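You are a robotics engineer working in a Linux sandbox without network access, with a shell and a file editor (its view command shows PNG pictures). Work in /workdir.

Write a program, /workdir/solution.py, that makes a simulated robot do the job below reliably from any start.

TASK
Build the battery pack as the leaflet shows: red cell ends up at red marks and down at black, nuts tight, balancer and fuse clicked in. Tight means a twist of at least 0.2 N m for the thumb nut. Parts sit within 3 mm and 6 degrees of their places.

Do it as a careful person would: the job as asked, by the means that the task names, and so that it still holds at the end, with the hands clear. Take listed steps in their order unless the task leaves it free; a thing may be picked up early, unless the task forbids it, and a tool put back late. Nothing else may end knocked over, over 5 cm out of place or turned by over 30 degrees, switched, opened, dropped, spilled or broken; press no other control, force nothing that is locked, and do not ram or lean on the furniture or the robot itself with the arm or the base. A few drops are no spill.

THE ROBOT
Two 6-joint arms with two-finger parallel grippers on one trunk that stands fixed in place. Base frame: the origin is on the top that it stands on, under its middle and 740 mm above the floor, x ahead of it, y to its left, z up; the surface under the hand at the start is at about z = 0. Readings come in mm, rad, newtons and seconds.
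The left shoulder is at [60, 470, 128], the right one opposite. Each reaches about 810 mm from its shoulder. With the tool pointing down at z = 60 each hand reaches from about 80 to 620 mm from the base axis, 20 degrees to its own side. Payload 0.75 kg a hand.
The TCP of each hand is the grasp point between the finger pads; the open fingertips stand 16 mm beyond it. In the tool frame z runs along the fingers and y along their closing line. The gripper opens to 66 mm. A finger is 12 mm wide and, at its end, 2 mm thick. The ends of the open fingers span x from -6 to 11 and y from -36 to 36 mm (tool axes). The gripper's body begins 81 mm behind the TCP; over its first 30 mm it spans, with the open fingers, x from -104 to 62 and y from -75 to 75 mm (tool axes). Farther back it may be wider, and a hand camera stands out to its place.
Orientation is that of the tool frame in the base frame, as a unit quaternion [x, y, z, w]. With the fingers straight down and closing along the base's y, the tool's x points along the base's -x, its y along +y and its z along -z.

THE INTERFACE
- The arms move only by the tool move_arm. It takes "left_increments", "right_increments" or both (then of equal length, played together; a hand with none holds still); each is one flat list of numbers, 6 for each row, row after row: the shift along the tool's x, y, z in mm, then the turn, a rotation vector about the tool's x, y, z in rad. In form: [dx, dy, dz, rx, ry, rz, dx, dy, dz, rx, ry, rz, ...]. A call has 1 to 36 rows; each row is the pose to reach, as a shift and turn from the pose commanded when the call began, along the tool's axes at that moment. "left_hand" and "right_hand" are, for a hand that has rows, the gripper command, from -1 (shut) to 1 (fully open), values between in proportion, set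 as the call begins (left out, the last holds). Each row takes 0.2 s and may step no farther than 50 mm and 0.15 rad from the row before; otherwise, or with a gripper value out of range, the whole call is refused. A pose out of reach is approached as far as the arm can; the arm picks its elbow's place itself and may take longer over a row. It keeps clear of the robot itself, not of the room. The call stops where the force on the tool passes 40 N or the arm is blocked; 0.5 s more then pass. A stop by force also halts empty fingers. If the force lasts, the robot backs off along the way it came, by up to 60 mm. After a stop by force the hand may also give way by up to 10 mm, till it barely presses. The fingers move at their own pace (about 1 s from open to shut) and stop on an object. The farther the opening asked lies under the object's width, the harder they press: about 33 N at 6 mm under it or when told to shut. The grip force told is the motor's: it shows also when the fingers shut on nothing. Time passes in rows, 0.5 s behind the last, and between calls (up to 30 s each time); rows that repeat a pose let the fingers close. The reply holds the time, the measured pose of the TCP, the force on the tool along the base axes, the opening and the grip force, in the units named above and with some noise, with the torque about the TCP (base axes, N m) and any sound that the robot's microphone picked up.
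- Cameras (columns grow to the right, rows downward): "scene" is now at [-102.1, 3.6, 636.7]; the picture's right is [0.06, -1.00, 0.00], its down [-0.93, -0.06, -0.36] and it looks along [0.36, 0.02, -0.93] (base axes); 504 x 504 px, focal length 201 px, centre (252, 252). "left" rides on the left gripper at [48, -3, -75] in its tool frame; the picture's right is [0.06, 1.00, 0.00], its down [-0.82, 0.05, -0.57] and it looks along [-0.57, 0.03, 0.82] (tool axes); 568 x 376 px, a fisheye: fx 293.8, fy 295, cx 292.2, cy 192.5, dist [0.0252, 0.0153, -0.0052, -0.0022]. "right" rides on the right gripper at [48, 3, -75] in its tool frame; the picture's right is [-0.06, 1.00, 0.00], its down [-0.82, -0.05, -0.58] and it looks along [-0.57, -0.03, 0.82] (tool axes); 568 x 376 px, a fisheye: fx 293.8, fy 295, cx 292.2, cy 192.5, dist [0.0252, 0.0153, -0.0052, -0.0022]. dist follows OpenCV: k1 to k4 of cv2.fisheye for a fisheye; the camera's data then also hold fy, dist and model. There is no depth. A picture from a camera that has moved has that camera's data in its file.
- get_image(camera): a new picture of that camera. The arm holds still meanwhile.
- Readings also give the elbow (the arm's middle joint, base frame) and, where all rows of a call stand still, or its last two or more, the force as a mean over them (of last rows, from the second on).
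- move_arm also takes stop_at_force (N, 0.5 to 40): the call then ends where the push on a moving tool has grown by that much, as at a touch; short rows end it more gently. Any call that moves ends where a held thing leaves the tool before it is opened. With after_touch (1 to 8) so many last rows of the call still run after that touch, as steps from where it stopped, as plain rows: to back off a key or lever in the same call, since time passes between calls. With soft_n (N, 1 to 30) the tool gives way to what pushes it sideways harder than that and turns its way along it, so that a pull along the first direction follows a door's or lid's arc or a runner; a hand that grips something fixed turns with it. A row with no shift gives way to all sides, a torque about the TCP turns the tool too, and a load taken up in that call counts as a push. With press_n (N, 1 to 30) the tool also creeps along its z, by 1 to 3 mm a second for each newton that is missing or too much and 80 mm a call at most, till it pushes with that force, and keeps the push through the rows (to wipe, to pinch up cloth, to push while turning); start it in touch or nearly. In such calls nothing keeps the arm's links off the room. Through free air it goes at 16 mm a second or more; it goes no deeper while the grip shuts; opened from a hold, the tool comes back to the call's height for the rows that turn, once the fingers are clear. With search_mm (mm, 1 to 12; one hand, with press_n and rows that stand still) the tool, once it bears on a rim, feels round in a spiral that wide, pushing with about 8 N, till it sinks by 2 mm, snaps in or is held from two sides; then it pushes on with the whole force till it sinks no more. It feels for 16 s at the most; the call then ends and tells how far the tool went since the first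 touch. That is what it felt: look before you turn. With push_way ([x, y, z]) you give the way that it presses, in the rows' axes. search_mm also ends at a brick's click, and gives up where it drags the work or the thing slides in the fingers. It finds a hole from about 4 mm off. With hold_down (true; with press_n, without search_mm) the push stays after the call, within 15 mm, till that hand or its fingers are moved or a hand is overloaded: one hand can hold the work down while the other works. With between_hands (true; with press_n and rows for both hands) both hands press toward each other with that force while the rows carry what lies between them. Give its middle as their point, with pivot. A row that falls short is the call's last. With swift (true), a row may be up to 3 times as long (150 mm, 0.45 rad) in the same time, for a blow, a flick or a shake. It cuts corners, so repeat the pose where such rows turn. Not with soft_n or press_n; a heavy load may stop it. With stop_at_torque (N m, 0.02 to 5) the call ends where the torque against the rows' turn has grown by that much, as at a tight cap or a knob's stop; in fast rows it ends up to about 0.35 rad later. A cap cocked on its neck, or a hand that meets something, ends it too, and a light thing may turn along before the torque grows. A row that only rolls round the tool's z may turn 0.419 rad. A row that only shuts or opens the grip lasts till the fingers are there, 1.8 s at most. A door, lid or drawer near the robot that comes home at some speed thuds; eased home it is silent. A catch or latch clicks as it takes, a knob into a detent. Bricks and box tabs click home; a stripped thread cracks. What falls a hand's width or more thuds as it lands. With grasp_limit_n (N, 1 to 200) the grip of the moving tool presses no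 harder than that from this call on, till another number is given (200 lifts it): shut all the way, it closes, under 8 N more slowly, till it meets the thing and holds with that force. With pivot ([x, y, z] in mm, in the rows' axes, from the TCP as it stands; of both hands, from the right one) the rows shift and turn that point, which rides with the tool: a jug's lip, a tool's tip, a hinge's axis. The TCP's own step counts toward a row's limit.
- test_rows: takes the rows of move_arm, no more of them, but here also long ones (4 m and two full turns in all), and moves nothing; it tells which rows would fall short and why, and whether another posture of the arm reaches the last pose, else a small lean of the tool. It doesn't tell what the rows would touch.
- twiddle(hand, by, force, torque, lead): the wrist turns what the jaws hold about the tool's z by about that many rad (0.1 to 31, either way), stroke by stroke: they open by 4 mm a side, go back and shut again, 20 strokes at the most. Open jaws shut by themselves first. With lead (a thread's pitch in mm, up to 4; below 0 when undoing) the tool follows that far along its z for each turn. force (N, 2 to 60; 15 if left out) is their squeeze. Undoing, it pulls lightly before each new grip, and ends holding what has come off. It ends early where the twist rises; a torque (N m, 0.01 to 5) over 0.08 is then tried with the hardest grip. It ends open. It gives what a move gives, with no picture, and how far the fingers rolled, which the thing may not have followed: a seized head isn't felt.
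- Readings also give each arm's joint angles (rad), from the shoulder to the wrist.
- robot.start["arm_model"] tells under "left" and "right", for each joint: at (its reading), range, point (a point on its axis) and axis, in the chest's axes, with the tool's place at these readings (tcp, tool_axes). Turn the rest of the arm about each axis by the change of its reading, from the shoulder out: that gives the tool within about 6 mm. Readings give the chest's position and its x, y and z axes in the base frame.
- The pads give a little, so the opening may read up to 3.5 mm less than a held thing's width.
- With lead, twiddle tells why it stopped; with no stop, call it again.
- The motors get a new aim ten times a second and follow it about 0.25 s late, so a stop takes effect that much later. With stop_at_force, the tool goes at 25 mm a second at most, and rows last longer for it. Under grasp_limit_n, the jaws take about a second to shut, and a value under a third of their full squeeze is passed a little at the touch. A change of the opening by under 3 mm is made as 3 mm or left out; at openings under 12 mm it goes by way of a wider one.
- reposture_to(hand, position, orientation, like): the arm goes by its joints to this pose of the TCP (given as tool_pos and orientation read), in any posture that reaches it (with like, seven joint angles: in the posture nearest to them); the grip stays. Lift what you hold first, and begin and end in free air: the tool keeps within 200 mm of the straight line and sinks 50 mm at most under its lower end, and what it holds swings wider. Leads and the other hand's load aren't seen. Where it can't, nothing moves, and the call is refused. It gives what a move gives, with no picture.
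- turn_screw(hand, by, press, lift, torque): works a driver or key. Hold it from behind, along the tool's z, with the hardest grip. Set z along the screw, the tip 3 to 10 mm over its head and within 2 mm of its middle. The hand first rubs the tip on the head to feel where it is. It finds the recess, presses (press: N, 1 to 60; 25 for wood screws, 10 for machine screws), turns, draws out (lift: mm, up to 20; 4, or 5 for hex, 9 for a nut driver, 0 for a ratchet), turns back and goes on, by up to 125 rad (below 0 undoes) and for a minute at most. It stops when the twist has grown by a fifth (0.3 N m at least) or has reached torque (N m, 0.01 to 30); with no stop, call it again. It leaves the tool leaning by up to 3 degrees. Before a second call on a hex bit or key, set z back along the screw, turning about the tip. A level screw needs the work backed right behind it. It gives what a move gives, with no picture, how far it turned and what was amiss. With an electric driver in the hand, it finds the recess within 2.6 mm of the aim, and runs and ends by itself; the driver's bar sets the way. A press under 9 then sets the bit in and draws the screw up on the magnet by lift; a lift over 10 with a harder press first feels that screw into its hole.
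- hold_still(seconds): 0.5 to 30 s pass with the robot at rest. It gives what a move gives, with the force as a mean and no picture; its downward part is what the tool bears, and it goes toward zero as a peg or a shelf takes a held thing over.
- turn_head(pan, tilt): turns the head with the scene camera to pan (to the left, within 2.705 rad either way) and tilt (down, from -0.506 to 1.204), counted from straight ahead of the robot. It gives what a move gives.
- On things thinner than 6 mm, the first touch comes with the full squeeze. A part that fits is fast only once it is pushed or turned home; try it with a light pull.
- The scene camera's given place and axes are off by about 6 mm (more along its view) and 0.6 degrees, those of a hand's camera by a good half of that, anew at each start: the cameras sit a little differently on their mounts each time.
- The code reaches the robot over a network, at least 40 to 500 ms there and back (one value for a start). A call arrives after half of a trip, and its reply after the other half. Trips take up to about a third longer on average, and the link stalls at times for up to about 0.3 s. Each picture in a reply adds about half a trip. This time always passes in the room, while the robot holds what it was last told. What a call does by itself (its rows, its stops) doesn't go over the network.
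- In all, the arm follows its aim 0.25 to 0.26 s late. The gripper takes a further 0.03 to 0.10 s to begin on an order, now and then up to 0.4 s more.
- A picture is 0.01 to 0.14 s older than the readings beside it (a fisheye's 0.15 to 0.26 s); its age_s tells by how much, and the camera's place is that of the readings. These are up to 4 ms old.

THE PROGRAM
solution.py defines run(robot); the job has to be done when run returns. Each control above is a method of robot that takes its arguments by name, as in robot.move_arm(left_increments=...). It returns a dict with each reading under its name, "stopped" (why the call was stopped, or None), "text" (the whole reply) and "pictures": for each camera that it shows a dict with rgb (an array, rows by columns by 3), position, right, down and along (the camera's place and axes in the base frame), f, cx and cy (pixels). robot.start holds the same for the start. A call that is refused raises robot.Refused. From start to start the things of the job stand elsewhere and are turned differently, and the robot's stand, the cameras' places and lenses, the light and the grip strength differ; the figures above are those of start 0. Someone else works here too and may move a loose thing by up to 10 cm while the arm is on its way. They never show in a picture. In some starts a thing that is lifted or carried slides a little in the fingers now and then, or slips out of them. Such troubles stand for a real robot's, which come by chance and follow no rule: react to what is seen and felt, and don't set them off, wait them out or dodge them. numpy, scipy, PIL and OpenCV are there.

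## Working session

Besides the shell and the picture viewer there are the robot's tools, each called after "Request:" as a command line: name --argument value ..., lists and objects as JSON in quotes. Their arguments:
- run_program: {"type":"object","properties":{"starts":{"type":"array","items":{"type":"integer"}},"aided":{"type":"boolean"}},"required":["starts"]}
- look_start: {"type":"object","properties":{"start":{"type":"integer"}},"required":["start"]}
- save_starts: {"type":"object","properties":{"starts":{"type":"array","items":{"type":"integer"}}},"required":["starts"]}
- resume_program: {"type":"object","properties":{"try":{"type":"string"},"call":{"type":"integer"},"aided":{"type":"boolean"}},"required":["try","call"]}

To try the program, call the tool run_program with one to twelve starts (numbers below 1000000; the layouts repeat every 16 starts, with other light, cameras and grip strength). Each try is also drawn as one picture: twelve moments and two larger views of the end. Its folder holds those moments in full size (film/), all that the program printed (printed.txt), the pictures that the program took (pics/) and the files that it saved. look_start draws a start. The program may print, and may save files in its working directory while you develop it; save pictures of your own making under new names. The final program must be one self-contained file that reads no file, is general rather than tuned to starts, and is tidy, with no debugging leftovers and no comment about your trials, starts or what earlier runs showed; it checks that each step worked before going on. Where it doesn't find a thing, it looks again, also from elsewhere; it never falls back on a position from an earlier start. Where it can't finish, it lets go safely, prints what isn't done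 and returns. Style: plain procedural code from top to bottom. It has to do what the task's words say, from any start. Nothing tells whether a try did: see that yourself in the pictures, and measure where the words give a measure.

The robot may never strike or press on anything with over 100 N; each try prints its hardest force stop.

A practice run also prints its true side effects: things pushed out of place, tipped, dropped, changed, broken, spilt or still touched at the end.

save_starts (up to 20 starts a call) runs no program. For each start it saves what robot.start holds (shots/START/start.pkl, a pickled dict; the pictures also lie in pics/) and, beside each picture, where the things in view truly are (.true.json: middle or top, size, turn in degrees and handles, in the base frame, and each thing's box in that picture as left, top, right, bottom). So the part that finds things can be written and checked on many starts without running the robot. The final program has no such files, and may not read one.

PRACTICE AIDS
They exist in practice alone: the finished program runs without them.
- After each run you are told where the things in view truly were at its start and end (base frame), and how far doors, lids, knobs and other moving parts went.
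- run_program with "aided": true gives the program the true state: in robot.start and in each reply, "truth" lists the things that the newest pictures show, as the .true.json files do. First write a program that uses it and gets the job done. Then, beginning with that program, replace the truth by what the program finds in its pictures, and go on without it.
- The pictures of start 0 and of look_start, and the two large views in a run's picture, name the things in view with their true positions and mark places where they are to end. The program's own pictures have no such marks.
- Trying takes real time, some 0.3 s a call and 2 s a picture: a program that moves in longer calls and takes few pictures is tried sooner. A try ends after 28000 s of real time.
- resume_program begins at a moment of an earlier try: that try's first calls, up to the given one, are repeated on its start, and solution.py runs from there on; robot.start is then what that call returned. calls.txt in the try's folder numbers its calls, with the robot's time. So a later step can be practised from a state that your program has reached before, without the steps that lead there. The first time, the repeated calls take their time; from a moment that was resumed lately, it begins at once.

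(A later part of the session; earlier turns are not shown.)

Request:
run_program --starts '[64,65,66,67,68,69,70,71,72,73,74,75]' --aided false

```text
start 64: the program ran to its end; ended at 1333 s after 661 calls; force stops 0; side effects: none; picture: runs/032_start64/film.png
truly, at the start (base frame, mm): pack base middle [205.0, 45.0, 58.0], turned -88.0 degrees; round cell middle [270.0, 328.0, 40.0], turned -113.0 degrees; round cell middle [238.0, 397.0, 40.0], turned -63.0 degrees; round cell middle [198.0, 301.0, 40.0], turned -13.0 degrees; round cell middle [250.0, 280.0, 40.0], turned 37.0 degrees; round cell middle [218.0, 349.0, 40.0], turned 87.0 degrees; round cell middle [290.0, 376.0, 40.0], turned 137.0 degrees; cell frame middle [45.0, 190.0, 12.0], turned -73.0 degrees; clamp bar middle [41.0, -235.0, 5.0], turned -83.0 degrees; cell link middle [148.0, -177.0, 15.0], turned -93.0 degrees; cell link middle [149.0, -249.0, 15.0], turned -89.0 degrees; cell link middle [149.0, -321.0, 15.0], turned -85.0 degrees; thumb nut middle [239.0, -293.0, 15.0], turned -90.0 degrees; thumb nut middle [204.0, -338.0, 15.0], turned -90.0 degrees; balancer module middle [228.0, -173.0, 30.0], turned -90.0 degrees; fuse middle [229.0, -236.0, 26.0], turned -90.0 degrees
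truly, at the end (base frame, mm): pack base middle [205.0, 45.0, 58.0], turned -88.0 degrees; round cell middle [227.0, 61.0, 50.0], turned -163.0 degrees; round cell middle [228.0, 30.0, 50.0], turned -128.0 degrees; round cell middle [224.0, 120.0, 50.0], turned -47.0 degrees; round cell middle [226.0, 91.0, 50.0], turned 3.0 degrees; round cell middle [229.0, 0.0, 50.0], turned 38.0 degrees; round cell middle [230.0, -29.0, 50.0], turned -68.0 degrees; cell frame middle [227.0, 46.0, 84.0], turned -88.0 degrees; clamp bar middle [227.0, 46.0, 104.0], turned -88.0 degrees; thumb nut middle [223.0, 154.0, 116.0], turned -131.0 degrees; thumb nut middle [231.0, -62.0, 116.0], turned -105.0 degrees; balancer module middle [167.0, 98.0, 34.0], turned -88.0 degrees; fuse middle [171.0, -11.0, 29.0], turned -88.0 degrees; cell carrier middle [242.0, 339.0, 12.0], turned -112.0 degrees; pack parts board middle [189.0, -249.0, 11.0], turned -90.0 degrees; safety goggles middle [510.0, 530.0, 37.0], turned -100.0 degrees
Setback: the cell 2 slipped out
The pack is built.

start 65: the program ran to its end; ended at 1489 s after 694 calls; force stops 0; side effects: none; picture: runs/032_start65/film.png
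truly, at the start (base frame, mm): pack base middle [224.0, 102.0, 58.0], turned -113.0 degrees; round cell middle [292.0, 348.0, 40.0], turned -103.0 degrees; round cell middle [249.0, 411.0, 40.0], turned -53.0 degrees; round cell middle [226.0, 309.0, 40.0], turned -3.0 degrees; round cell middle [280.0, 297.0, 40.0], turned 47.0 degrees; round cell middle [238.0, 360.0, 40.0], turned 97.0 degrees; round cell middle [304.0, 398.0, 40.0], turned 147.0 degrees; cell frame middle [89.0, 233.0, 12.0], turned -91.0 degrees; clamp bar middle [0.0, -180.0, 5.0], turned -72.0 degrees; cell link middle [148.0, -162.0, 15.0], turned -75.0 degrees; cell link middle [171.0, -231.0, 15.0], turned -71.0 degrees; cell link middle [193.0, -299.0, 15.0], turned -67.0 degrees; thumb nut middle [270.0, -245.0, 15.0], turned -72.0 degrees; thumb nut middle [251.0, -299.0, 15.0], turned -72.0 degrees; balancer module middle [223.0, -135.0, 30.0], turned -72.0 degrees; fuse middle [243.0, -194.0, 26.0], turned -72.0 degrees
truly, at the end (base frame, mm): pack base middle [225.0, 102.0, 58.0], turned -114.0 degrees; round cell middle [215.0, 25.0, 50.0], turned -92.0 degrees; cell frame middle [246.0, 93.0, 84.0], turned -114.0 degrees; clamp bar middle [246.0, 93.0, 104.0], turned -114.0 degrees; thumb nut middle [289.0, 192.0, 116.0], turned 89.0 degrees; thumb nut middle [202.0, -6.0, 115.0], turned -164.0 degrees; balancer module middle [215.0, 167.0, 34.0], turned 66.0 degrees; fuse middle [170.0, 66.0, 30.0], turned -114.0 degrees; cell carrier middle [264.0, 354.0, 12.0], turned -103.0 degrees; pack parts board middle [209.0, -218.0, 11.0], turned -72.0 degrees; notebook middle [510.0, -420.0, 7.0], turned 5.0 degrees; safety goggles middle [510.0, 580.0, 37.0], turned -100.0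 degrees; leaflet middle [477.0, 111.0, 133.0], turned -83.0 degrees
Setback: the nut 2 isn't seen in its place
Setback: the fingers are off the nut 1
Setback: the fingers are off the nut 1
The pack is built.

start 66: the program ran to its end; ended at 1215 s after 624 calls; force stops 0; side effects: none; picture: runs/032_start66/film.png
truly, at the start (base frame, mm): pack base middle [206.0, 56.0, 58.0], turned -89.0 degrees; round cell middle [229.0, 305.0, 40.0], turned -84.0 degrees; round cell middle [169.0, 351.0, 40.0], turned -34.0 degrees; round cell middle [179.0, 248.0, 40.0], turned 16.0 degrees; round cell middle [235.0, 253.0, 40.0], turned 66.0 degrees; round cell middle [174.0, 300.0, 40.0], turned 116.0 degrees; round cell middle [224.0, 357.0, 40.0], turned 166.0 degrees; cell frame middle [21.0, 209.0, 12.0], turned -119.0 degrees; clamp bar middle [32.0, -236.0, 5.0], turned -91.0 degrees; cell link middle [196.0, -173.0, 15.0], turned -106.0 degrees; cell link middle [180.0, -243.0, 15.0], turned -102.0 degrees; cell link middle [163.0, -313.0, 15.0], turned -98.0 degrees; thumb nut middle [257.0, -308.0, 15.0], turned -103.0 degrees; thumb nut middle [212.0, -344.0, 15.0], turned -103.0 degrees; balancer module middle [275.0, -189.0, 30.0], turned -103.0 degrees; fuse middle [260.0, -250.0, 26.0], turned -103.0 degrees
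truly, at the end (base frame, mm): pack base middle [206.0, 57.0, 58.0], turned -88.0 degrees; round cell middle [229.0, 12.0, 50.0], turned -118.0 degrees; round cell middle [229.0, 42.0, 50.0], turned -38.0 degrees; round cell middle [226.0, 132.0, 50.0], turned -3.0 degrees; round cell middle [227.0, 102.0, 50.0], turned 32.0 degrees; round cell middle [228.0, 72.0, 50.0], turned 97.0 degrees; round cell middle [230.0, -18.0, 50.0], turned -69.0 degrees; cell frame middle [228.0, 57.0, 84.0], turned -88.0 degrees; clamp bar middle [228.0, 57.0, 104.0], turned -88.0 degrees; thumb nut middle [225.0, 165.0, 116.0], turned -106.0 degrees; thumb nut middle [231.0, -51.0, 116.0], turned -149.0 degrees; balancer module middle [168.0, 111.0, 34.0], turned -89.0 degrees; fuse middle [171.0, 1.0, 30.0], turned -89.0 degrees; cell carrier middle [201.0, 303.0, 12.0], turned -85.0 degrees; pack parts board middle [218.0, -254.0, 11.0], turned -104.0 degrees; safety goggles middle [510.0, 530.0, 37.0], turned -100.0 degrees
The pack is built.

start 67: the program ran to its end; ended at 1707 s after 761 calls; force stops 0; side effects: none; picture: runs/032_start67/film.png
truly, at the start (base frame, mm): pack base middle [170.0, 106.0, 58.0], turned -95.0 degrees; round cell middle [255.0, 369.0, 40.0], turned -96.0 degrees; round cell middle [204.0, 426.0, 40.0], turned -46.0 degrees; round cell middle [194.0, 322.0, 40.0], turned 4.0 degrees; round cell middle [250.0, 317.0, 40.0], turned 54.0 degrees; round cell middle [199.0, 374.0, 40.0], turned 104.0 degrees; round cell middle [260.0, 420.0, 40.0], turned 154.0 degrees; cell frame middle [50.0, 226.0, 12.0], turned -94.0 degrees; clamp bar middle [26.0, -198.0, 5.0], turned -123.0 degrees; cell link middle [178.0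, -188.0, 15.0], turned -74.0 degrees; cell link middle [201.0, -256.0, 15.0], turned -70.0 degrees; cell link middle [225.0, -324.0, 15.0], turned -66.0 degrees; thumb nut middle [301.0, -269.0, 15.0], turned -71.0 degrees; thumb nut middle [283.0, -323.0, 15.0], turned -71.0 degrees; balancer module middle [252.0, -159.0, 30.0], turned -71.0 degrees; fuse middle [273.0, -219.0, 26.0], turned -71.0 degrees
truly, at the end (base frame, mm): pack base middle [169.0, 99.0, 58.0], turned -93.0 degrees; round cell middle [188.0, 53.0, 50.0], turned -123.0 degrees; round cell middle [190.0, 83.0, 50.0], turned -119.0 degrees; round cell middle [195.0, 172.0, 50.0], turned -23.0 degrees; round cell middle [186.0, 23.0, 50.0], turned -88.0 degrees; cell frame middle [191.0, 98.0, 84.0], turned -93.0 degrees; clamp bar middle [190.0, 98.0, 104.0], turned -93.0 degrees; thumb nut middle [197.0, 206.0, 116.0], turned -66.0 degrees; thumb nut middle [184.0, -10.0, 116.0], turned -37.0 degrees; balancer module middle [136.0, 156.0, 34.0], turned -93.0 degrees; fuse middle [129.0, 47.0, 29.0], turned -94.0 degrees; cell carrier middle [225.0, 372.0, 12.0], turned -96.0 degrees; pack parts board middle [239.0, -243.0, 11.0], turned -71.0 degrees; notebook middle [510.0, -420.0, 7.0], turned 5.0 degrees; safety goggles middle [510.0, 580.0, 37.0], turned -100.0 degrees; leaflet middle [471.0, 79.0, 133.0], turned -90.0 degrees
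Setback: the nut 1 isn't seen in its place
Setback: the balancer doesn't go in
Setback: no grip gets the balancer to its place
Setback: the balancer doesn't go in
The pack is built.

start 68: the program ran to its end; ended at 1472 s after 704 calls; force stops 0; side effects: none; picture: runs/032_start68/film.png
truly, at the start (base frame, mm): pack base middle [174.0, 16.0, 58.0], turned -98.0 degrees; round cell middle [210.0, 306.0, 40.0], turned -83.0 degrees; round cell middle [148.0, 351.0, 40.0], turned -33.0 degrees; round cell middle [160.0, 248.0, 40.0], turned 17.0 degrees; round cell middle [216.0, 254.0, 40.0], turned 67.0 degrees; round cell middle [154.0, 300.0, 40.0], turned 117.0 degrees; round cell middle [204.0, 358.0, 40.0], turned 167.0 degrees; cell frame middle [51.0, 210.0, 12.0], turned -98.0 degrees; clamp bar middle [-4.0, -233.0, 5.0], turned -101.0 degrees; cell link middle [123.0, -214.0, 15.0], turned -72.0 degrees; cell link middle [148.0, -282.0, 15.0], turned -68.0 degrees; cell link middle [174.0, -349.0, 15.0], turned -64.0 degrees; thumb nut middle [249.0, -292.0, 15.0], turned -69.0 degrees; thumb nut middle [232.0, -346.0, 15.0], turned -69.0 degrees; balancer module middle [197.0, -183.0, 30.0], turned -69.0 degrees; fuse middle [219.0, -242.0, 26.0], turned -69.0 degrees
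truly, at the end (base frame, mm): pack base middle [173.0, 16.0, 58.0], turned -98.0 degrees; round cell middle [189.0, -32.0, 50.0], turned -100.0 degrees; round cell middle [193.0, -3.0, 50.0], turned -63.0 degrees; round cell middle [206.0, 87.0, 50.0], turned 2.0 degrees; round cell middle [202.0, 57.0, 50.0], turned 22.0 degrees; round cell middle [198.0, 27.0, 50.0], turned 104.0 degrees; round cell middle [184.0, -62.0, 50.0], turned -78.0 degrees; cell frame middle [195.0, 12.0, 84.0], turned -98.0 degrees; clamp bar middle [195.0, 13.0, 104.0], turned -98.0 degrees; thumb nut middle [211.0, 119.0, 116.0], turned 92.0 degrees; thumb nut middle [180.0, -94.0, 115.0], turned -123.0 degrees; balancer module middle [146.0, 75.0, 34.0], turned -99.0 degrees; fuse middle [130.0, -33.0, 29.0], turned -99.0 degrees; cell carrier middle [181.0, 304.0, 12.0], turned -84.0 degrees; pack parts board middle [187.0, -267.0, 11.0], turned -70.0 degrees; safety goggles middle [460.0, 530.0, 37.0], turned -100.0 degrees
Setback: the fingers are off the nut 2
The pack is built.

start 69: the program ran to its end; ended at 1375 s after 642 calls; force stops 0; side effects: none; picture: runs/032_start69/film.png
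truly, at the start (base frame, mm): pack base middle [202.0, 16.0, 58.0], turned -83.0 degrees; round cell middle [189.0, 283.0, 40.0], turned -98.0 degrees; round cell middle [141.0, 342.0, 40.0], turned -48.0 degrees; round cell middle [127.0, 239.0, 40.0], turned 2.0 degrees; round cell middle [182.0, 231.0, 40.0], turned 52.0 degrees; round cell middle [134.0, 291.0, 40.0], turned 102.0 degrees; round cell middle [197.0, 334.0, 40.0], turned 152.0 degrees; cell frame middle [39.0, 184.0, 12.0], turned -75.0 degrees; clamp bar middle [23.0, -212.0, 5.0], turned -117.0 degrees; cell link middle [214.0, -193.0, 15.0], turned -88.0 degrees; cell link middle [221.0, -264.0, 15.0], turned -84.0 degrees; cell link middle [227.0, -336.0, 15.0], turned -80.0 degrees; thumb nut middle [315.0, -300.0, 15.0], turned -85.0 degrees; thumb nut middle [284.0, -349.0, 15.0], turned -85.0 degrees; balancer module middle [293.0, -182.0, 30.0], turned -85.0 degrees; fuse middle [299.0, -245.0, 26.0], turned -85.0 degrees
truly, at the end (base frame, mm): pack base middle [202.0, 16.0, 58.0], turned -83.0 degrees; round cell middle [223.0, 33.0, 50.0], turned -113.0 degrees; round cell middle [226.0, 3.0, 50.0], turned -33.0 degrees; round cell middle [219.0, 63.0, 50.0], turned 37.0 degrees; round cell middle [230.0, -26.0, 50.0], turned 101.0 degrees; round cell middle [233.0, -56.0, 50.0], turned -63.0 degrees; cell frame middle [224.0, 18.0, 84.0], turned -83.0 degrees; clamp bar middle [224.0, 19.0, 104.0], turned -83.0 degrees; thumb nut middle [211.0, 126.0, 116.0], turned -85.0 degrees; thumb nut middle [237.0, -89.0, 116.0], turned -107.0 degrees; balancer module middle [160.0, 66.0, 34.0], turned -83.0 degrees; fuse middle [173.0, -43.0, 29.0], turned -84.0 degrees; cell carrier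 middle [161.0, 289.0, 12.0], turned -98.0 degrees; pack parts board middle [261.0, -261.0, 11.0], turned -85.0 degrees; safety goggles middle [510.0, 480.0, 37.0], turned -100.0 degrees; notebook middle [510.0, -520.0, 7.0], turned 5.0 degrees
The pack is built.

start 70: the program ran to its end; ended at 1644 s after 786 calls; force stops 0; side effects: none; picture: runs/032_start70/film.png
truly, at the start (base frame, mm): pack base middle [203.0, 95.0, 58.0], turned -93.0 degrees; round cell middle [250.0, 348.0, 40.0], turned -103.0 degrees; round cell middle [207.0, 411.0, 40.0], turned -53.0 degrees; round cell middle [184.0, 309.0, 40.0], turned -3.0 degrees; round cell middle [239.0, 297.0, 40.0], turned 47.0 degrees; round cell middle [195.0, 360.0, 40.0], turned 97.0 degrees; round cell middle [261.0, 399.0, 40.0], turned 147.0 degrees; cell frame middle [-13.0, 224.0, 12.0], turned -96.0 degrees; clamp bar middle [64.0, -237.0, 5.0], turned -85.0 degrees; cell link middle [151.0, -152.0, 15.0], turned -84.0 degrees; cell link middle [162.0, -223.0, 15.0], turned -80.0 degrees; cell link middle [173.0, -294.0, 15.0], turned -76.0 degrees; thumb nut middle [258.0, -254.0, 15.0], turned -81.0 degrees; thumb nut middle [230.0, -304.0, 15.0], turned -81.0 degrees; balancer module middle [229.0, -137.0, 30.0], turned -81.0 degrees; fuse middle [239.0, -199.0, 26.0], turned -81.0 degrees
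truly, at the end (base frame, mm): pack base middle [203.0, 96.0, 58.0], turned -94.0 degrees; round cell middle [220.0, 20.0, 50.0], turned -74.0 degrees; cell frame middle [225.0, 94.0, 84.0], turned -94.0 degrees; clamp bar middle [225.0, 94.0, 104.0], turned -93.0 degrees; thumb nut middle [232.0, 202.0, 116.0], turned -95.0 degrees; thumb nut middle [218.0, -14.0, 116.0], turned -67.0 degrees; balancer module middle [171.0, 153.0, 34.0], turned -94.0 degrees; fuse middle [164.0, 43.0, 30.0], turned -94.0 degrees; cell carrier middle [222.0, 354.0, 12.0], turned -102.0 degrees; pack parts board middle [202.0, -217.0, 11.0], turned -81.0 degrees; notebook middle [510.0, -420.0, 7.0], turned 5.0 degrees; safety goggles middle [510.0, 580.0, 37.0], turned -100.0 degrees; leaflet middle [481.0, 53.0, 133.0], turned -85.0 degrees
Setback: the fingers are off the nut 1
Setback: the balancer doesn't go in
Setback: the balancer doesn't go in
The pack is built.

start 71: the program ran to its end; ended at 2340 s after 1172 calls; force stops 0; side effects: none; picture: runs/032_start71/film.png
truly, at the start (base frame, mm): pack base middle [209.0, 47.0, 58.0], turned -76.0 degrees; round cell middle [259.0, 353.0, 40.0], turned -56.0 degrees; round cell middle [183.0, 364.0, 40.0], turned -6.0 degrees; round cell middle [242.0, 278.0, 40.0], turned 44.0 degrees; round cell middle [288.0, 310.0, 40.0], turned 94.0 degrees; round cell middle [213.0, 321.0, 40.0], turned 144.0 degrees; round cell middle [230.0, 396.0, 40.0], turned -166.0 degrees; cell frame middle [19.0, 198.0, 12.0], turned -83.0 degrees; clamp bar middle [23.0, -211.0, 5.0], turned -80.0 degrees; cell link middle [165.0, -171.0, 15.0], turned -101.0 degrees; cell link middle [155.0, -242.0, 15.0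], turned -97.0 degrees; cell link middle [146.0, -314.0, 15.0], turned -93.0 degrees; thumb nut middle [238.0, -299.0, 15.0], turned -98.0 degrees; thumb nut middle [198.0, -339.0, 15.0], turned -98.0 degrees; balancer module middle [245.0, -179.0, 30.0], turned -98.0 degrees; fuse middle [236.0, -241.0, 26.0], turned -98.0 degrees
truly, at the end (base frame, mm): pack base middle [209.0, 47.0, 58.0], turned -76.0 degrees; round cell middle [241.0, 9.0, 50.0], turned -106.0 degrees; round cell middle [234.0, 38.0, 50.0], turned -87.0 degrees; round cell middle [212.0, 125.0, 50.0], turned 24.0 degrees; round cell middle [220.0, 96.0, 50.0], turned 58.0 degrees; round cell middle [227.0, 67.0, 50.0], turned 124.0 degrees; round cell middle [249.0, -21.0, 50.0], turned -146.0 degrees; cell frame middle [230.0, 53.0, 84.0], turned -76.0 degrees; clamp bar middle [230.0, 53.0, 104.0], turned -76.0 degrees; cell link middle [245.0, -5.0, 92.0], turned -76.0 degrees; thumb nut middle [205.0, 157.0, 116.0], turned 155.0 degrees; thumb nut middle [256.0, -53.0, 116.0], turned 95.0 degrees; balancer module middle [245.0, -179.0, 30.0], turned -98.0 degrees; fuse middle [236.0, -241.0, 26.0], turned -98.0 degrees; cell carrier middle [235.0, 337.0, 12.0], turned -56.0 degrees; pack parts board middle [195.0, -248.0, 11.0], turned -98.0 degrees
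Setback: the nut 1 slipped out
Setback: the nut 1 slipped out
Setback: the nut 1 has shifted in the fingers
Setback: the fingers are off the nut 1
Setback: the nut 1 doesn't come tight
Setback: the nut 1 doesn't come tight
Setback: the nut 1 doesn't come tight
Setback: the nut 1 doesn't come tight
Setback: the nut 1 doesn't come tight
Setback: the fingers are off the nut 1
Setback: the fingers are off the nut 1
Setback: the fingers are off the nut 1
Stopped: the fingers are off the nut 1. Not done: tight nuts, balancer, fuse

start 72: the program ran to its end; ended at 1211 s after 633 calls; force stops 0; side effects: none; picture: runs/032_start72/film.png
truly, at the start (base frame, mm): pack base middle [222.0, -15.0, 58.0], turned -87.0 degrees; round cell middle [198.0, 251.0, 40.0], turned -105.0 degrees; round cell middle [157.0, 315.0, 40.0], turned -55.0 degrees; round cell middle [130.0, 215.0, 40.0], turned -5.0 degrees; round cell middle [184.0, 201.0, 40.0], turned 45.0 degrees; round cell middle [143.0, 265.0, 40.0], turned 95.0 degrees; round cell middle [211.0, 301.0, 40.0], turned 145.0 degrees; cell frame middle [9.0, 228.0, 12.0], turned -69.0 degrees; clamp bar middle [-15.0, -217.0, 5.0], turned -101.0 degrees; cell link middle [199.0, -237.0, 15.0], turned -89.0 degrees; cell link middle [204.0, -308.0, 15.0], turned -85.0 degrees; cell link middle [208.0, -380.0, 15.0], turned -81.0 degrees; thumb nut middle [296.0, -348.0, 15.0], turned -86.0 degrees; thumb nut middle [264.0, -395.0, 15.0], turned -86.0 degrees; balancer module middle [279.0, -228.0, 30.0], turned -86.0 degrees; fuse middle [283.0, -291.0, 26.0], turned -86.0 degrees
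truly, at the end (base frame, mm): pack base middle [222.0, -15.0, 58.0], turned -86.0 degrees; round cell middle [243.0, 1.0, 50.0], turned -116.0 degrees; round cell middle [245.0, -29.0, 50.0], turned -81.0 degrees; round cell middle [240.0, 61.0, 50.0], turned -2.0 degrees; round cell middle [242.0, 31.0, 50.0], turned 18.0 degrees; round cell middle [247.0, -58.0, 50.0], turned 98.0 degrees; round cell middle [249.0, -88.0, 50.0], turned -66.0 degrees; cell frame middle [244.0, -13.0, 84.0], turned -87.0 degrees; clamp bar middle [244.0, -14.0, 104.0], turned -86.0 degrees; thumb nut middle [238.0, 94.0, 116.0], turned -115.0 degrees; thumb nut middle [251.0, -121.0, 116.0], turned -64.0 degrees; balancer module middle [183.0, 37.0, 34.0], turned -86.0 degrees; fuse middle [189.0, -72.0, 30.0], turned -87.0 degrees; pack parts board middle [245.0, -306.0, 11.0], turned -86.0 degrees; cell carrier middle [169.0, 260.0, 12.0], turned -104.0 degrees; safety goggles middle [510.0, 480.0, 37.0], turned -100.0 degrees
Setback: the frame isn't where it was
The pack is built.

start 73: the program ran to its end; ended at 1256 s after 692 calls; force stops 0; side effects: none; picture: runs/032_start73/film.png
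truly, at the start (base frame, mm): pack base middle [215.0, 12.0, 58.0], turned -92.0 degrees; round cell middle [210.0, 268.0, 40.0], turned -103.0 degrees; round cell middle [167.0, 331.0, 40.0], turned -53.0 degrees; round cell middle [143.0, 230.0, 40.0], turned -3.0 degrees; round cell middle [198.0, 217.0, 40.0], turned 47.0 degrees; round cell middle [155.0, 281.0, 40.0], turned 97.0 degrees; round cell middle [222.0, 318.0, 40.0], turned 147.0 degrees; cell frame middle [11.0, 175.0, 12.0], turned -63.0 degrees; clamp bar middle [3.0, -238.0, 5.0], turned -76.0 degrees; cell link middle [153.0, -253.0, 15.0], turned -64.0 degrees; cell link middle [188.0, -317.0, 15.0], turned -60.0 degrees; cell link middle [223.0, -380.0, 15.0], turned -56.0 degrees; thumb nut middle [288.0, -312.0, 15.0], turned -61.0 degrees; thumb nut middle [279.0, -369.0, 15.0], turned -61.0 degrees; balancer module middle [222.0, -212.0, 30.0], turned -61.0 degrees; fuse middle [252.0, -267.0, 26.0], turned -61.0 degrees
truly, at the end (base frame, mm): pack base middle [216.0, 12.0, 58.0], turned -92.0 degrees; round cell middle [239.0, 26.0, 50.0], turned -108.0 degrees; round cell middle [238.0, -4.0, 50.0], turned -87.0 degrees; round cell middle [241.0, 86.0, 50.0], turned -3.0 degrees; round cell middle [240.0, 56.0, 50.0], turned 13.0 degrees; round cell middle [236.0, -34.0, 50.0], turned 167.0 degrees; round cell middle [235.0, -64.0, 50.0], turned -76.0 degrees; cell frame middle [238.0, 11.0, 84.0], turned -92.0 degrees; clamp bar middle [238.0, 11.0, 104.0], turned -92.0 degrees; thumb nut middle [242.0, 119.0, 116.0], turned -109.0 degrees; thumb nut middle [233.0, -97.0, 116.0], turned -68.0 degrees; balancer module middle [182.0, 68.0, 35.0], turned -92.0 degrees; fuse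 middle [178.0, -42.0, 30.0], turned -92.0 degrees; pack parts board middle [223.0, -297.0, 11.0], turned -61.0 degrees; cell carrier middle [180.0, 276.0, 12.0], turned -104.0 degrees; safety goggles middle [510.0, 480.0, 37.0], turned -100.0 degrees
The pack is built.

start 74: the program ran to its end; ended at 1501 s after 801 calls; force stops 0; side effects: none; picture: runs/032_start74/film.png
truly, at the start (base frame, mm): pack base middle [214.0, 51.0, 58.0], turned -90.0 degrees; round cell middle [273.0, 301.0, 40.0], turned -104.0 degrees; round cell middle [231.0, 365.0, 40.0], turned -54.0 degrees; round cell middle [206.0, 264.0, 40.0], turned -4.0 degrees; round cell middle [260.0, 251.0, 40.0], turned 46.0 degrees; round cell middle [218.0, 315.0, 40.0], turned 96.0 degrees; round cell middle [285.0, 352.0, 40.0], turned 146.0 degrees; cell frame middle [76.0, 195.0, 12.0], turned -111.0 degrees; clamp bar middle [60.0, -182.0, 5.0], turned -68.0 degrees; cell link middle [214.0, -146.0, 15.0], turned -102.0 degrees; cell link middle [203.0, -217.0, 15.0], turned -98.0 degrees; cell link middle [192.0, -288.0, 15.0], turned -94.0 degrees; thumb nut middle [285.0, -276.0, 15.0], turned -99.0 degrees; thumb nut middle [243.0, -315.0, 15.0], turned -99.0 degrees; balancer module middle [294.0, -156.0, 30.0], turned -99.0 degrees; fuse middle [284.0, -218.0, 26.0], turned -99.0 degrees
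truly, at the end (base frame, mm): pack base middle [213.0, 50.0, 58.0], turned -91.0 degrees; round cell middle [235.0, 64.0, 50.0], turned -106.0 degrees; round cell middle [235.0, 34.0, 50.0], turned -116.0 degrees; round cell middle [234.0, 4.0, 50.0], turned 49.0 degrees; round cell middle [234.0, -25.0, 50.0], turned -68.0 degrees; cell frame middle [235.0, 50.0, 84.0], turned -91.0 degrees; clamp bar middle [235.0, 50.0, 104.0], turned -91.0 degrees; thumb nut middle [237.0, 158.0, 116.0], turned -107.0 degrees; thumb nut middle [234.0, -58.0, 116.0], turned -149.0 degrees; balancer module middle [178.0, 106.0, 34.0], turned 89.0 degrees; fuse middle [176.0, -4.0, 29.0], turned -92.0 degrees; cell carrier middle [244.0, 309.0, 12.0], turned -104.0 degrees; pack parts board middle [242.0, -225.0, 11.0], turned -99.0 degrees; safety goggles middle [510.0, 530.0, 37.0], turned -100.0 degrees; notebook middle [510.0, -470.0, 7.0], turned 5.0 degrees; leaflet middle [469.0, 89.0, 133.0], turned -86.0 degrees
Setback: the fingers are off the nut 2
Setback: the fingers are off the nut 2
Setback: the fingers are off the nut 2
Setback: the fingers are off the nut 2
The pack is built.

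start 75: the program ran to its end; ended at 1556 s after 553 calls; force stops 0; side effects: none; picture: runs/032_start75/film.png
truly, at the start (base frame, mm): pack base middle [178.0, 1.0, 58.0], turned -95.0 degrees; round cell middle [310.0, 255.0, 40.0], turned -90.0 degrees; round cell middle [254.0, 307.0, 40.0], turned -40.0 degrees; round cell middle [254.0, 203.0, 40.0], turned 10.0 degrees; round cell middle [310.0, 203.0, 40.0], turned 60.0 degrees; round cell middle [254.0, 255.0, 40.0], turned 110.0 degrees; round cell middle [310.0, 307.0, 40.0], turned 160.0 degrees; cell frame middle [123.0, 284.0, 12.0], turned -106.0 degrees; clamp bar middle [-3.0, -183.0, 5.0], turned -80.0 degrees; cell link middle [183.0, -257.0, 15.0], turned -78.0 degrees; cell link middle [201.0, -326.0, 15.0], turned -74.0 degrees; cell link middle [220.0, -396.0, 15.0], turned -70.0 degrees; thumb nut middle [300.0, -346.0, 15.0], turned -75.0 degrees; thumb nut middle [278.0, -399.0, 15.0], turned -75.0 degrees; balancer module middle [259.0, -233.0, 30.0], turned -75.0 degrees; fuse middle [275.0, -294.0, 26.0], turned -75.0 degrees
truly, at the end (base frame, mm): pack base middle [178.0, 1.0, 58.0], turned -95.0 degrees; round cell middle [196.0, -46.0, 50.0], turned -125.0 degrees; round cell middle [204.0, 44.0, 50.0], turned 7.0 degrees; round cell middle [194.0, -75.0, 50.0], turned -77.0 degrees; cell frame middle [200.0, 0.0, 84.0], turned 85.0 degrees; clamp bar middle [4.0, -184.0, 16.0], turned -74.0 degrees; cell link middle [205.0, 60.0, 92.0], turned -95.0 degrees; cell link middle [200.0, 0.0, 92.0], turned -94.0 degrees; cell link middle [195.0, -60.0, 92.0], turned -94.0 degrees; thumb nut middle [300.0, -346.0, 15.0], turned -75.0 degrees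; thumb nut middle [278.0, -399.0, 15.0], turned -75.0 degrees; balancer module middle [259.0, -233.0, 30.0], turned -75.0 degrees; fuse middle [275.0, -294.0, 26.0], turned -75.0 degrees; pack parts board middle [240.0, -316.0, 11.0], turned -75.0 degrees; cell carrier middle [281.0, 256.0, 12.0], turned -90.0 degrees
Setback: the cell 4 has shifted in the fingers
Setback: the frame has shifted in the fingers
Setback: the bar slipped out
Setback: the bar isn't found
Setback: the bar isn't found
Setback: no grip gets the bar to its place
Setback: no grip gets the bar to its place
Setback: the bar isn't found
Setback: the bar isn't found
Setback: the bar isn't found
Stopped: the bar isn't found. Not done: bar, nut, nut, tight nuts, balancer, fuse
```

```bash
cd /workdir; cp solution.py solution_032.py; ls runs/032_start75 runs/032_start75/pics | head -20; ls runs/032_start75/pics | wc -l; head -c 900 runs/032_start75/calls.txt; echo; tail -n 3 runs/032_start75/calls.txt | cut -c1-300
```

```text
runs/032_start75:
calls.txt
film
film.png
pics
printed.txt
solution.py

runs/032_start75/pics:
000_left.json
000_left.png
000_right.json
000_right.png
000_scene.json
000_scene.png
001_left.json
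001_left.png
003_left.json
003_left.png
004_right.json
442
1 0.1 s get_image
2 4.8 s move_arm
3 4.9 s get_image
4 5.7 s get_image
5 9.0 s move_arm
6 9.1 s get_image
7 30.1 s move_arm
8 30.1 s get_image
9 42.9 s move_arm
10 43.0 s get_image
11 47.7 s move_arm
12 52.3 s move_arm
13 52.4 s get_image
14 58.8 s move_arm
15 62.7 s move_arm
16 62.8 s get_image
17 64.7 s move_arm
18 64.8 s get_image
19 66.2 s move_arm
20 68.2 s move_arm
21 69.4 s move_arm
22 71.0 s move_arm
23 72.4 s move_arm
24 72.4 s get_image
25 75.8 s move_arm
26 75.8 s get_image
27 79.1 s move_arm
28 79.2 s get_image
29 81.6 s move_arm
30 81.7 s get_image
31 83.2 s move_arm
32 84.6 s move_arm
33 86.0 s move_arm
34 87.2 s move_arm
35 87.3 s get_image
36 89.5 s move_arm
37 91.2 s move_arm
38 91.2 s get_image
39 96.5 s move_arm
40 96.6 s get_image
41 98.6 s move_arm
42 98.7 s get_image
43 100.5 s move_arm
44 102.6 s move_arm
45 104.0 s move_arm
46 105.6 s move_arm
47 107.0 s move_arm

551 1549.6 s get_image
552 1555.8 s move_arm
553 1555.8 s get_image
```

View /workdir/runs/032_start75/film.png

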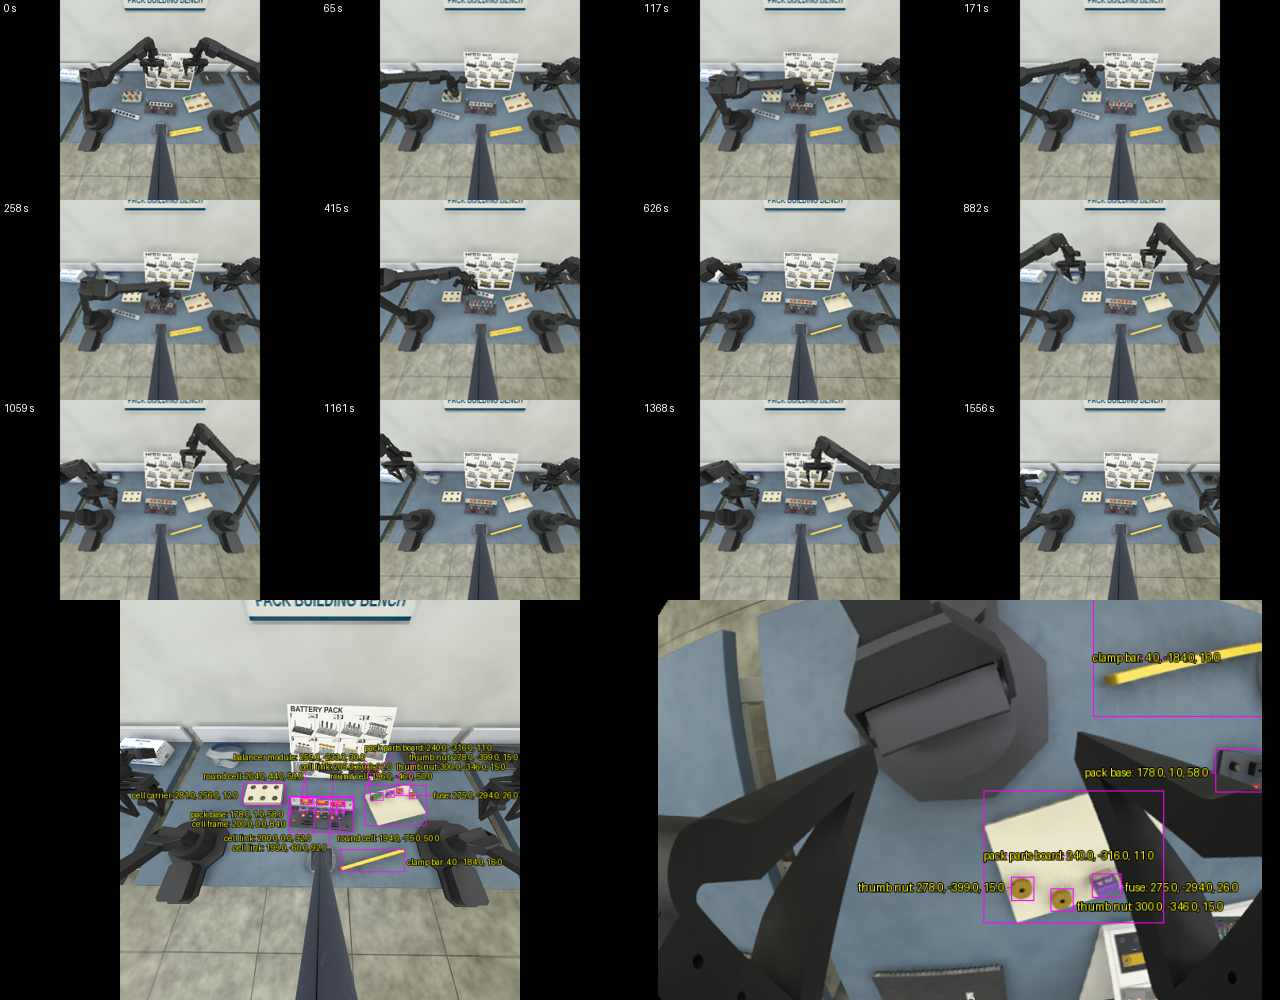

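```bash
cd /workdir; python3 - <<'E'
L=[l.split() for l in open('runs/032_start71/calls.txt')]
t=[float(l[1]) for l in L]; out=[]
for i in range(560,900):
    out.append(('|%d|'%(i+1) if L[i][3]=='get_image' else '%.1f'%(t[i]-t[i-1])))
print(' '.join(out))
L=[l.split() for l in open('runs/032_start75/calls.txt')]
t=[float(l[1]) for l in L]; out=[]
for i in range(300,380):
    out.append(('|%d|'%(i+1) if L[i][3]=='get_image' else '%.1f'%(t[i]-t[i-1])))
print(' '.join(out))
E
ls runs/032_start75/pics | grep png | awk -F_ '$1>300 && $1<380' | tr '\n' ' '; grep -n "twiddle" exp*.py dev*.py | head
```

```text
2.0 2.0 2.0 2.0 1.4 3.6 1.2 1.1 1.6 2.0 2.0 2.0 2.0 2.0 1.8 1.7 2.0 1.7 1.9 1.8 1.8 2.0 2.1 2.0 1.6 3.6 1.2 1.1 1.6 2.4 2.0 2.0 2.1 1.7 1.9 1.8 1.8 1.7 1.8 1.8 2.0 2.0 2.0 2.1 1.5 3.7 1.2 1.0 1.5 2.5 2.1 1.9 2.1 2.0 1.7 1.8 1.5 1.8 2.4 |620| 2.6 |622| 4.5 1.3 1.0 1.6 2.3 1.8 2.0 1.9 2.1 2.4 2.0 2.0 1.6 3.6 1.2 1.0 1.6 2.0 2.0 2.0 2.0 2.0 1.8 1.8 1.8 1.8 1.8 1.8 1.8 2.1 2.0 2.0 1.6 3.6 1.3 0.9 1.7 2.0 2.0 2.1 1.9 2.0 1.8 1.8 1.8 1.8 1.8 1.8 1.8 1.9 2.1 1.9 1.6 3.6 1.1 1.4 2.0 2.0 2.0 2.0 2.0 1.8 1.7 1.8 1.8 1.8 1.8 1.8 2.0 1.9 2.2 1.4 3.6 0.9 1.6 2.0 2.0 2.0 2.1 1.9 1.9 1.8 1.4 1.8 2.6 |708| 3.2 |710| 2.9 1.2 1.0 1.4 2.6 1.8 1.8 2.0 2.0 2.0 2.0 2.0 1.4 3.6 1.3 1.6 2.1 2.0 2.0 1.9 2.0 1.8 1.8 1.8 1.8 1.8 1.9 1.8 2.0 2.0 2.1 1.4 3.8 1.1 1.0 1.6 2.4 2.2 2.0 2.0 2.2 1.8 1.8 1.9 1.8 1.8 1.8 1.8 2.1 2.0 2.0 1.6 3.8 1.5 1.1 1.7 1.9 2.0 2.0 1.9 1.8 1.9 1.8 1.9 2.0 1.8 1.8 2.0 2.0 2.0 2.0 1.4 3.6 1.2 1.0 1.6 3.1 2.1 2.0 2.0 1.4 1.2 1.0 1.6 2.6 1.8 1.8 1.8 1.8 2.5 |801| 3.4 |803| 3.4 1.2 1.0 1.6 1.8 1.8 2.1 2.0 2.1 2.0 2.0 2.0 1.4 3.6 1.2 1.0 1.6 2.0 2.0 2.0 2.1 1.8 1.8 2.1 1.8 1.8 1.8 2.0 2.0 2.0 2.0 2.0 1.6 3.6 1.3 1.0 1.6 2.0 2.0 2.0 2.0 2.0 1.8 1.8 1.3 1.0 1.6 1.8 1.7 2.0 1.7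 2.1 1.4 3.1 0.9 1.7 2.0 1.9 2.0 1.4 1.3 1.0 1.6 1.8 1.8 1.8 1.8 1.8 1.8 1.8 1.8 2.0 1.9 2.1 2.1 1.4 3.6 1.1 1.5 2.4 2.0 2.0 2.1 2.0 1.7 1.8 1.8 1.8 1.8 1.4 1.8 3.7 |896| 3.0 |898| 2.9 1.2
|301| 2.0 |303| 1.5 1.4 1.2 1.6 1.8 6.7 |310| 5.5 |312| 6.6 |314| 9.0 |316| 6.6 |318| 8.3 |320| 6.7 |322| 10.4 |324| 6.3 |326| 8.2 |328| 8.4 |330| 7.6 2.7 |333| 8.4 |335| 8.7 |337| 6.6 |339| 7.7 |341| 7.8 |343| 8.0 |345| 6.8 |347| 6.6 |349| 10.1 2.6 |352| 5.5 |354| 6.7 |356| 6.1 |358| 5.4 |360| 7.4 |362| 6.7 |364| 8.4 |366| 11.8 |368| 6.5 |370| 8.5 |372| 8.7 |374| 9.0 |376| 8.9 |378| 7.1 |380|
301_right.png 308_right.png 312_right.png 314_right.png 316_right.png 322_right.png 324_right.png 326_right.png 332_right.png 335_right.png 337_right.png 339_right.png 341_right.png 349_right.png 351_right.png 353_scene.png 355_right.png 357_right.png 359_right.png 361_right.png 364_right.png 366_right.png 368_left.png 370_right.png 373_right.png 376_left.png 378_right.png 
```

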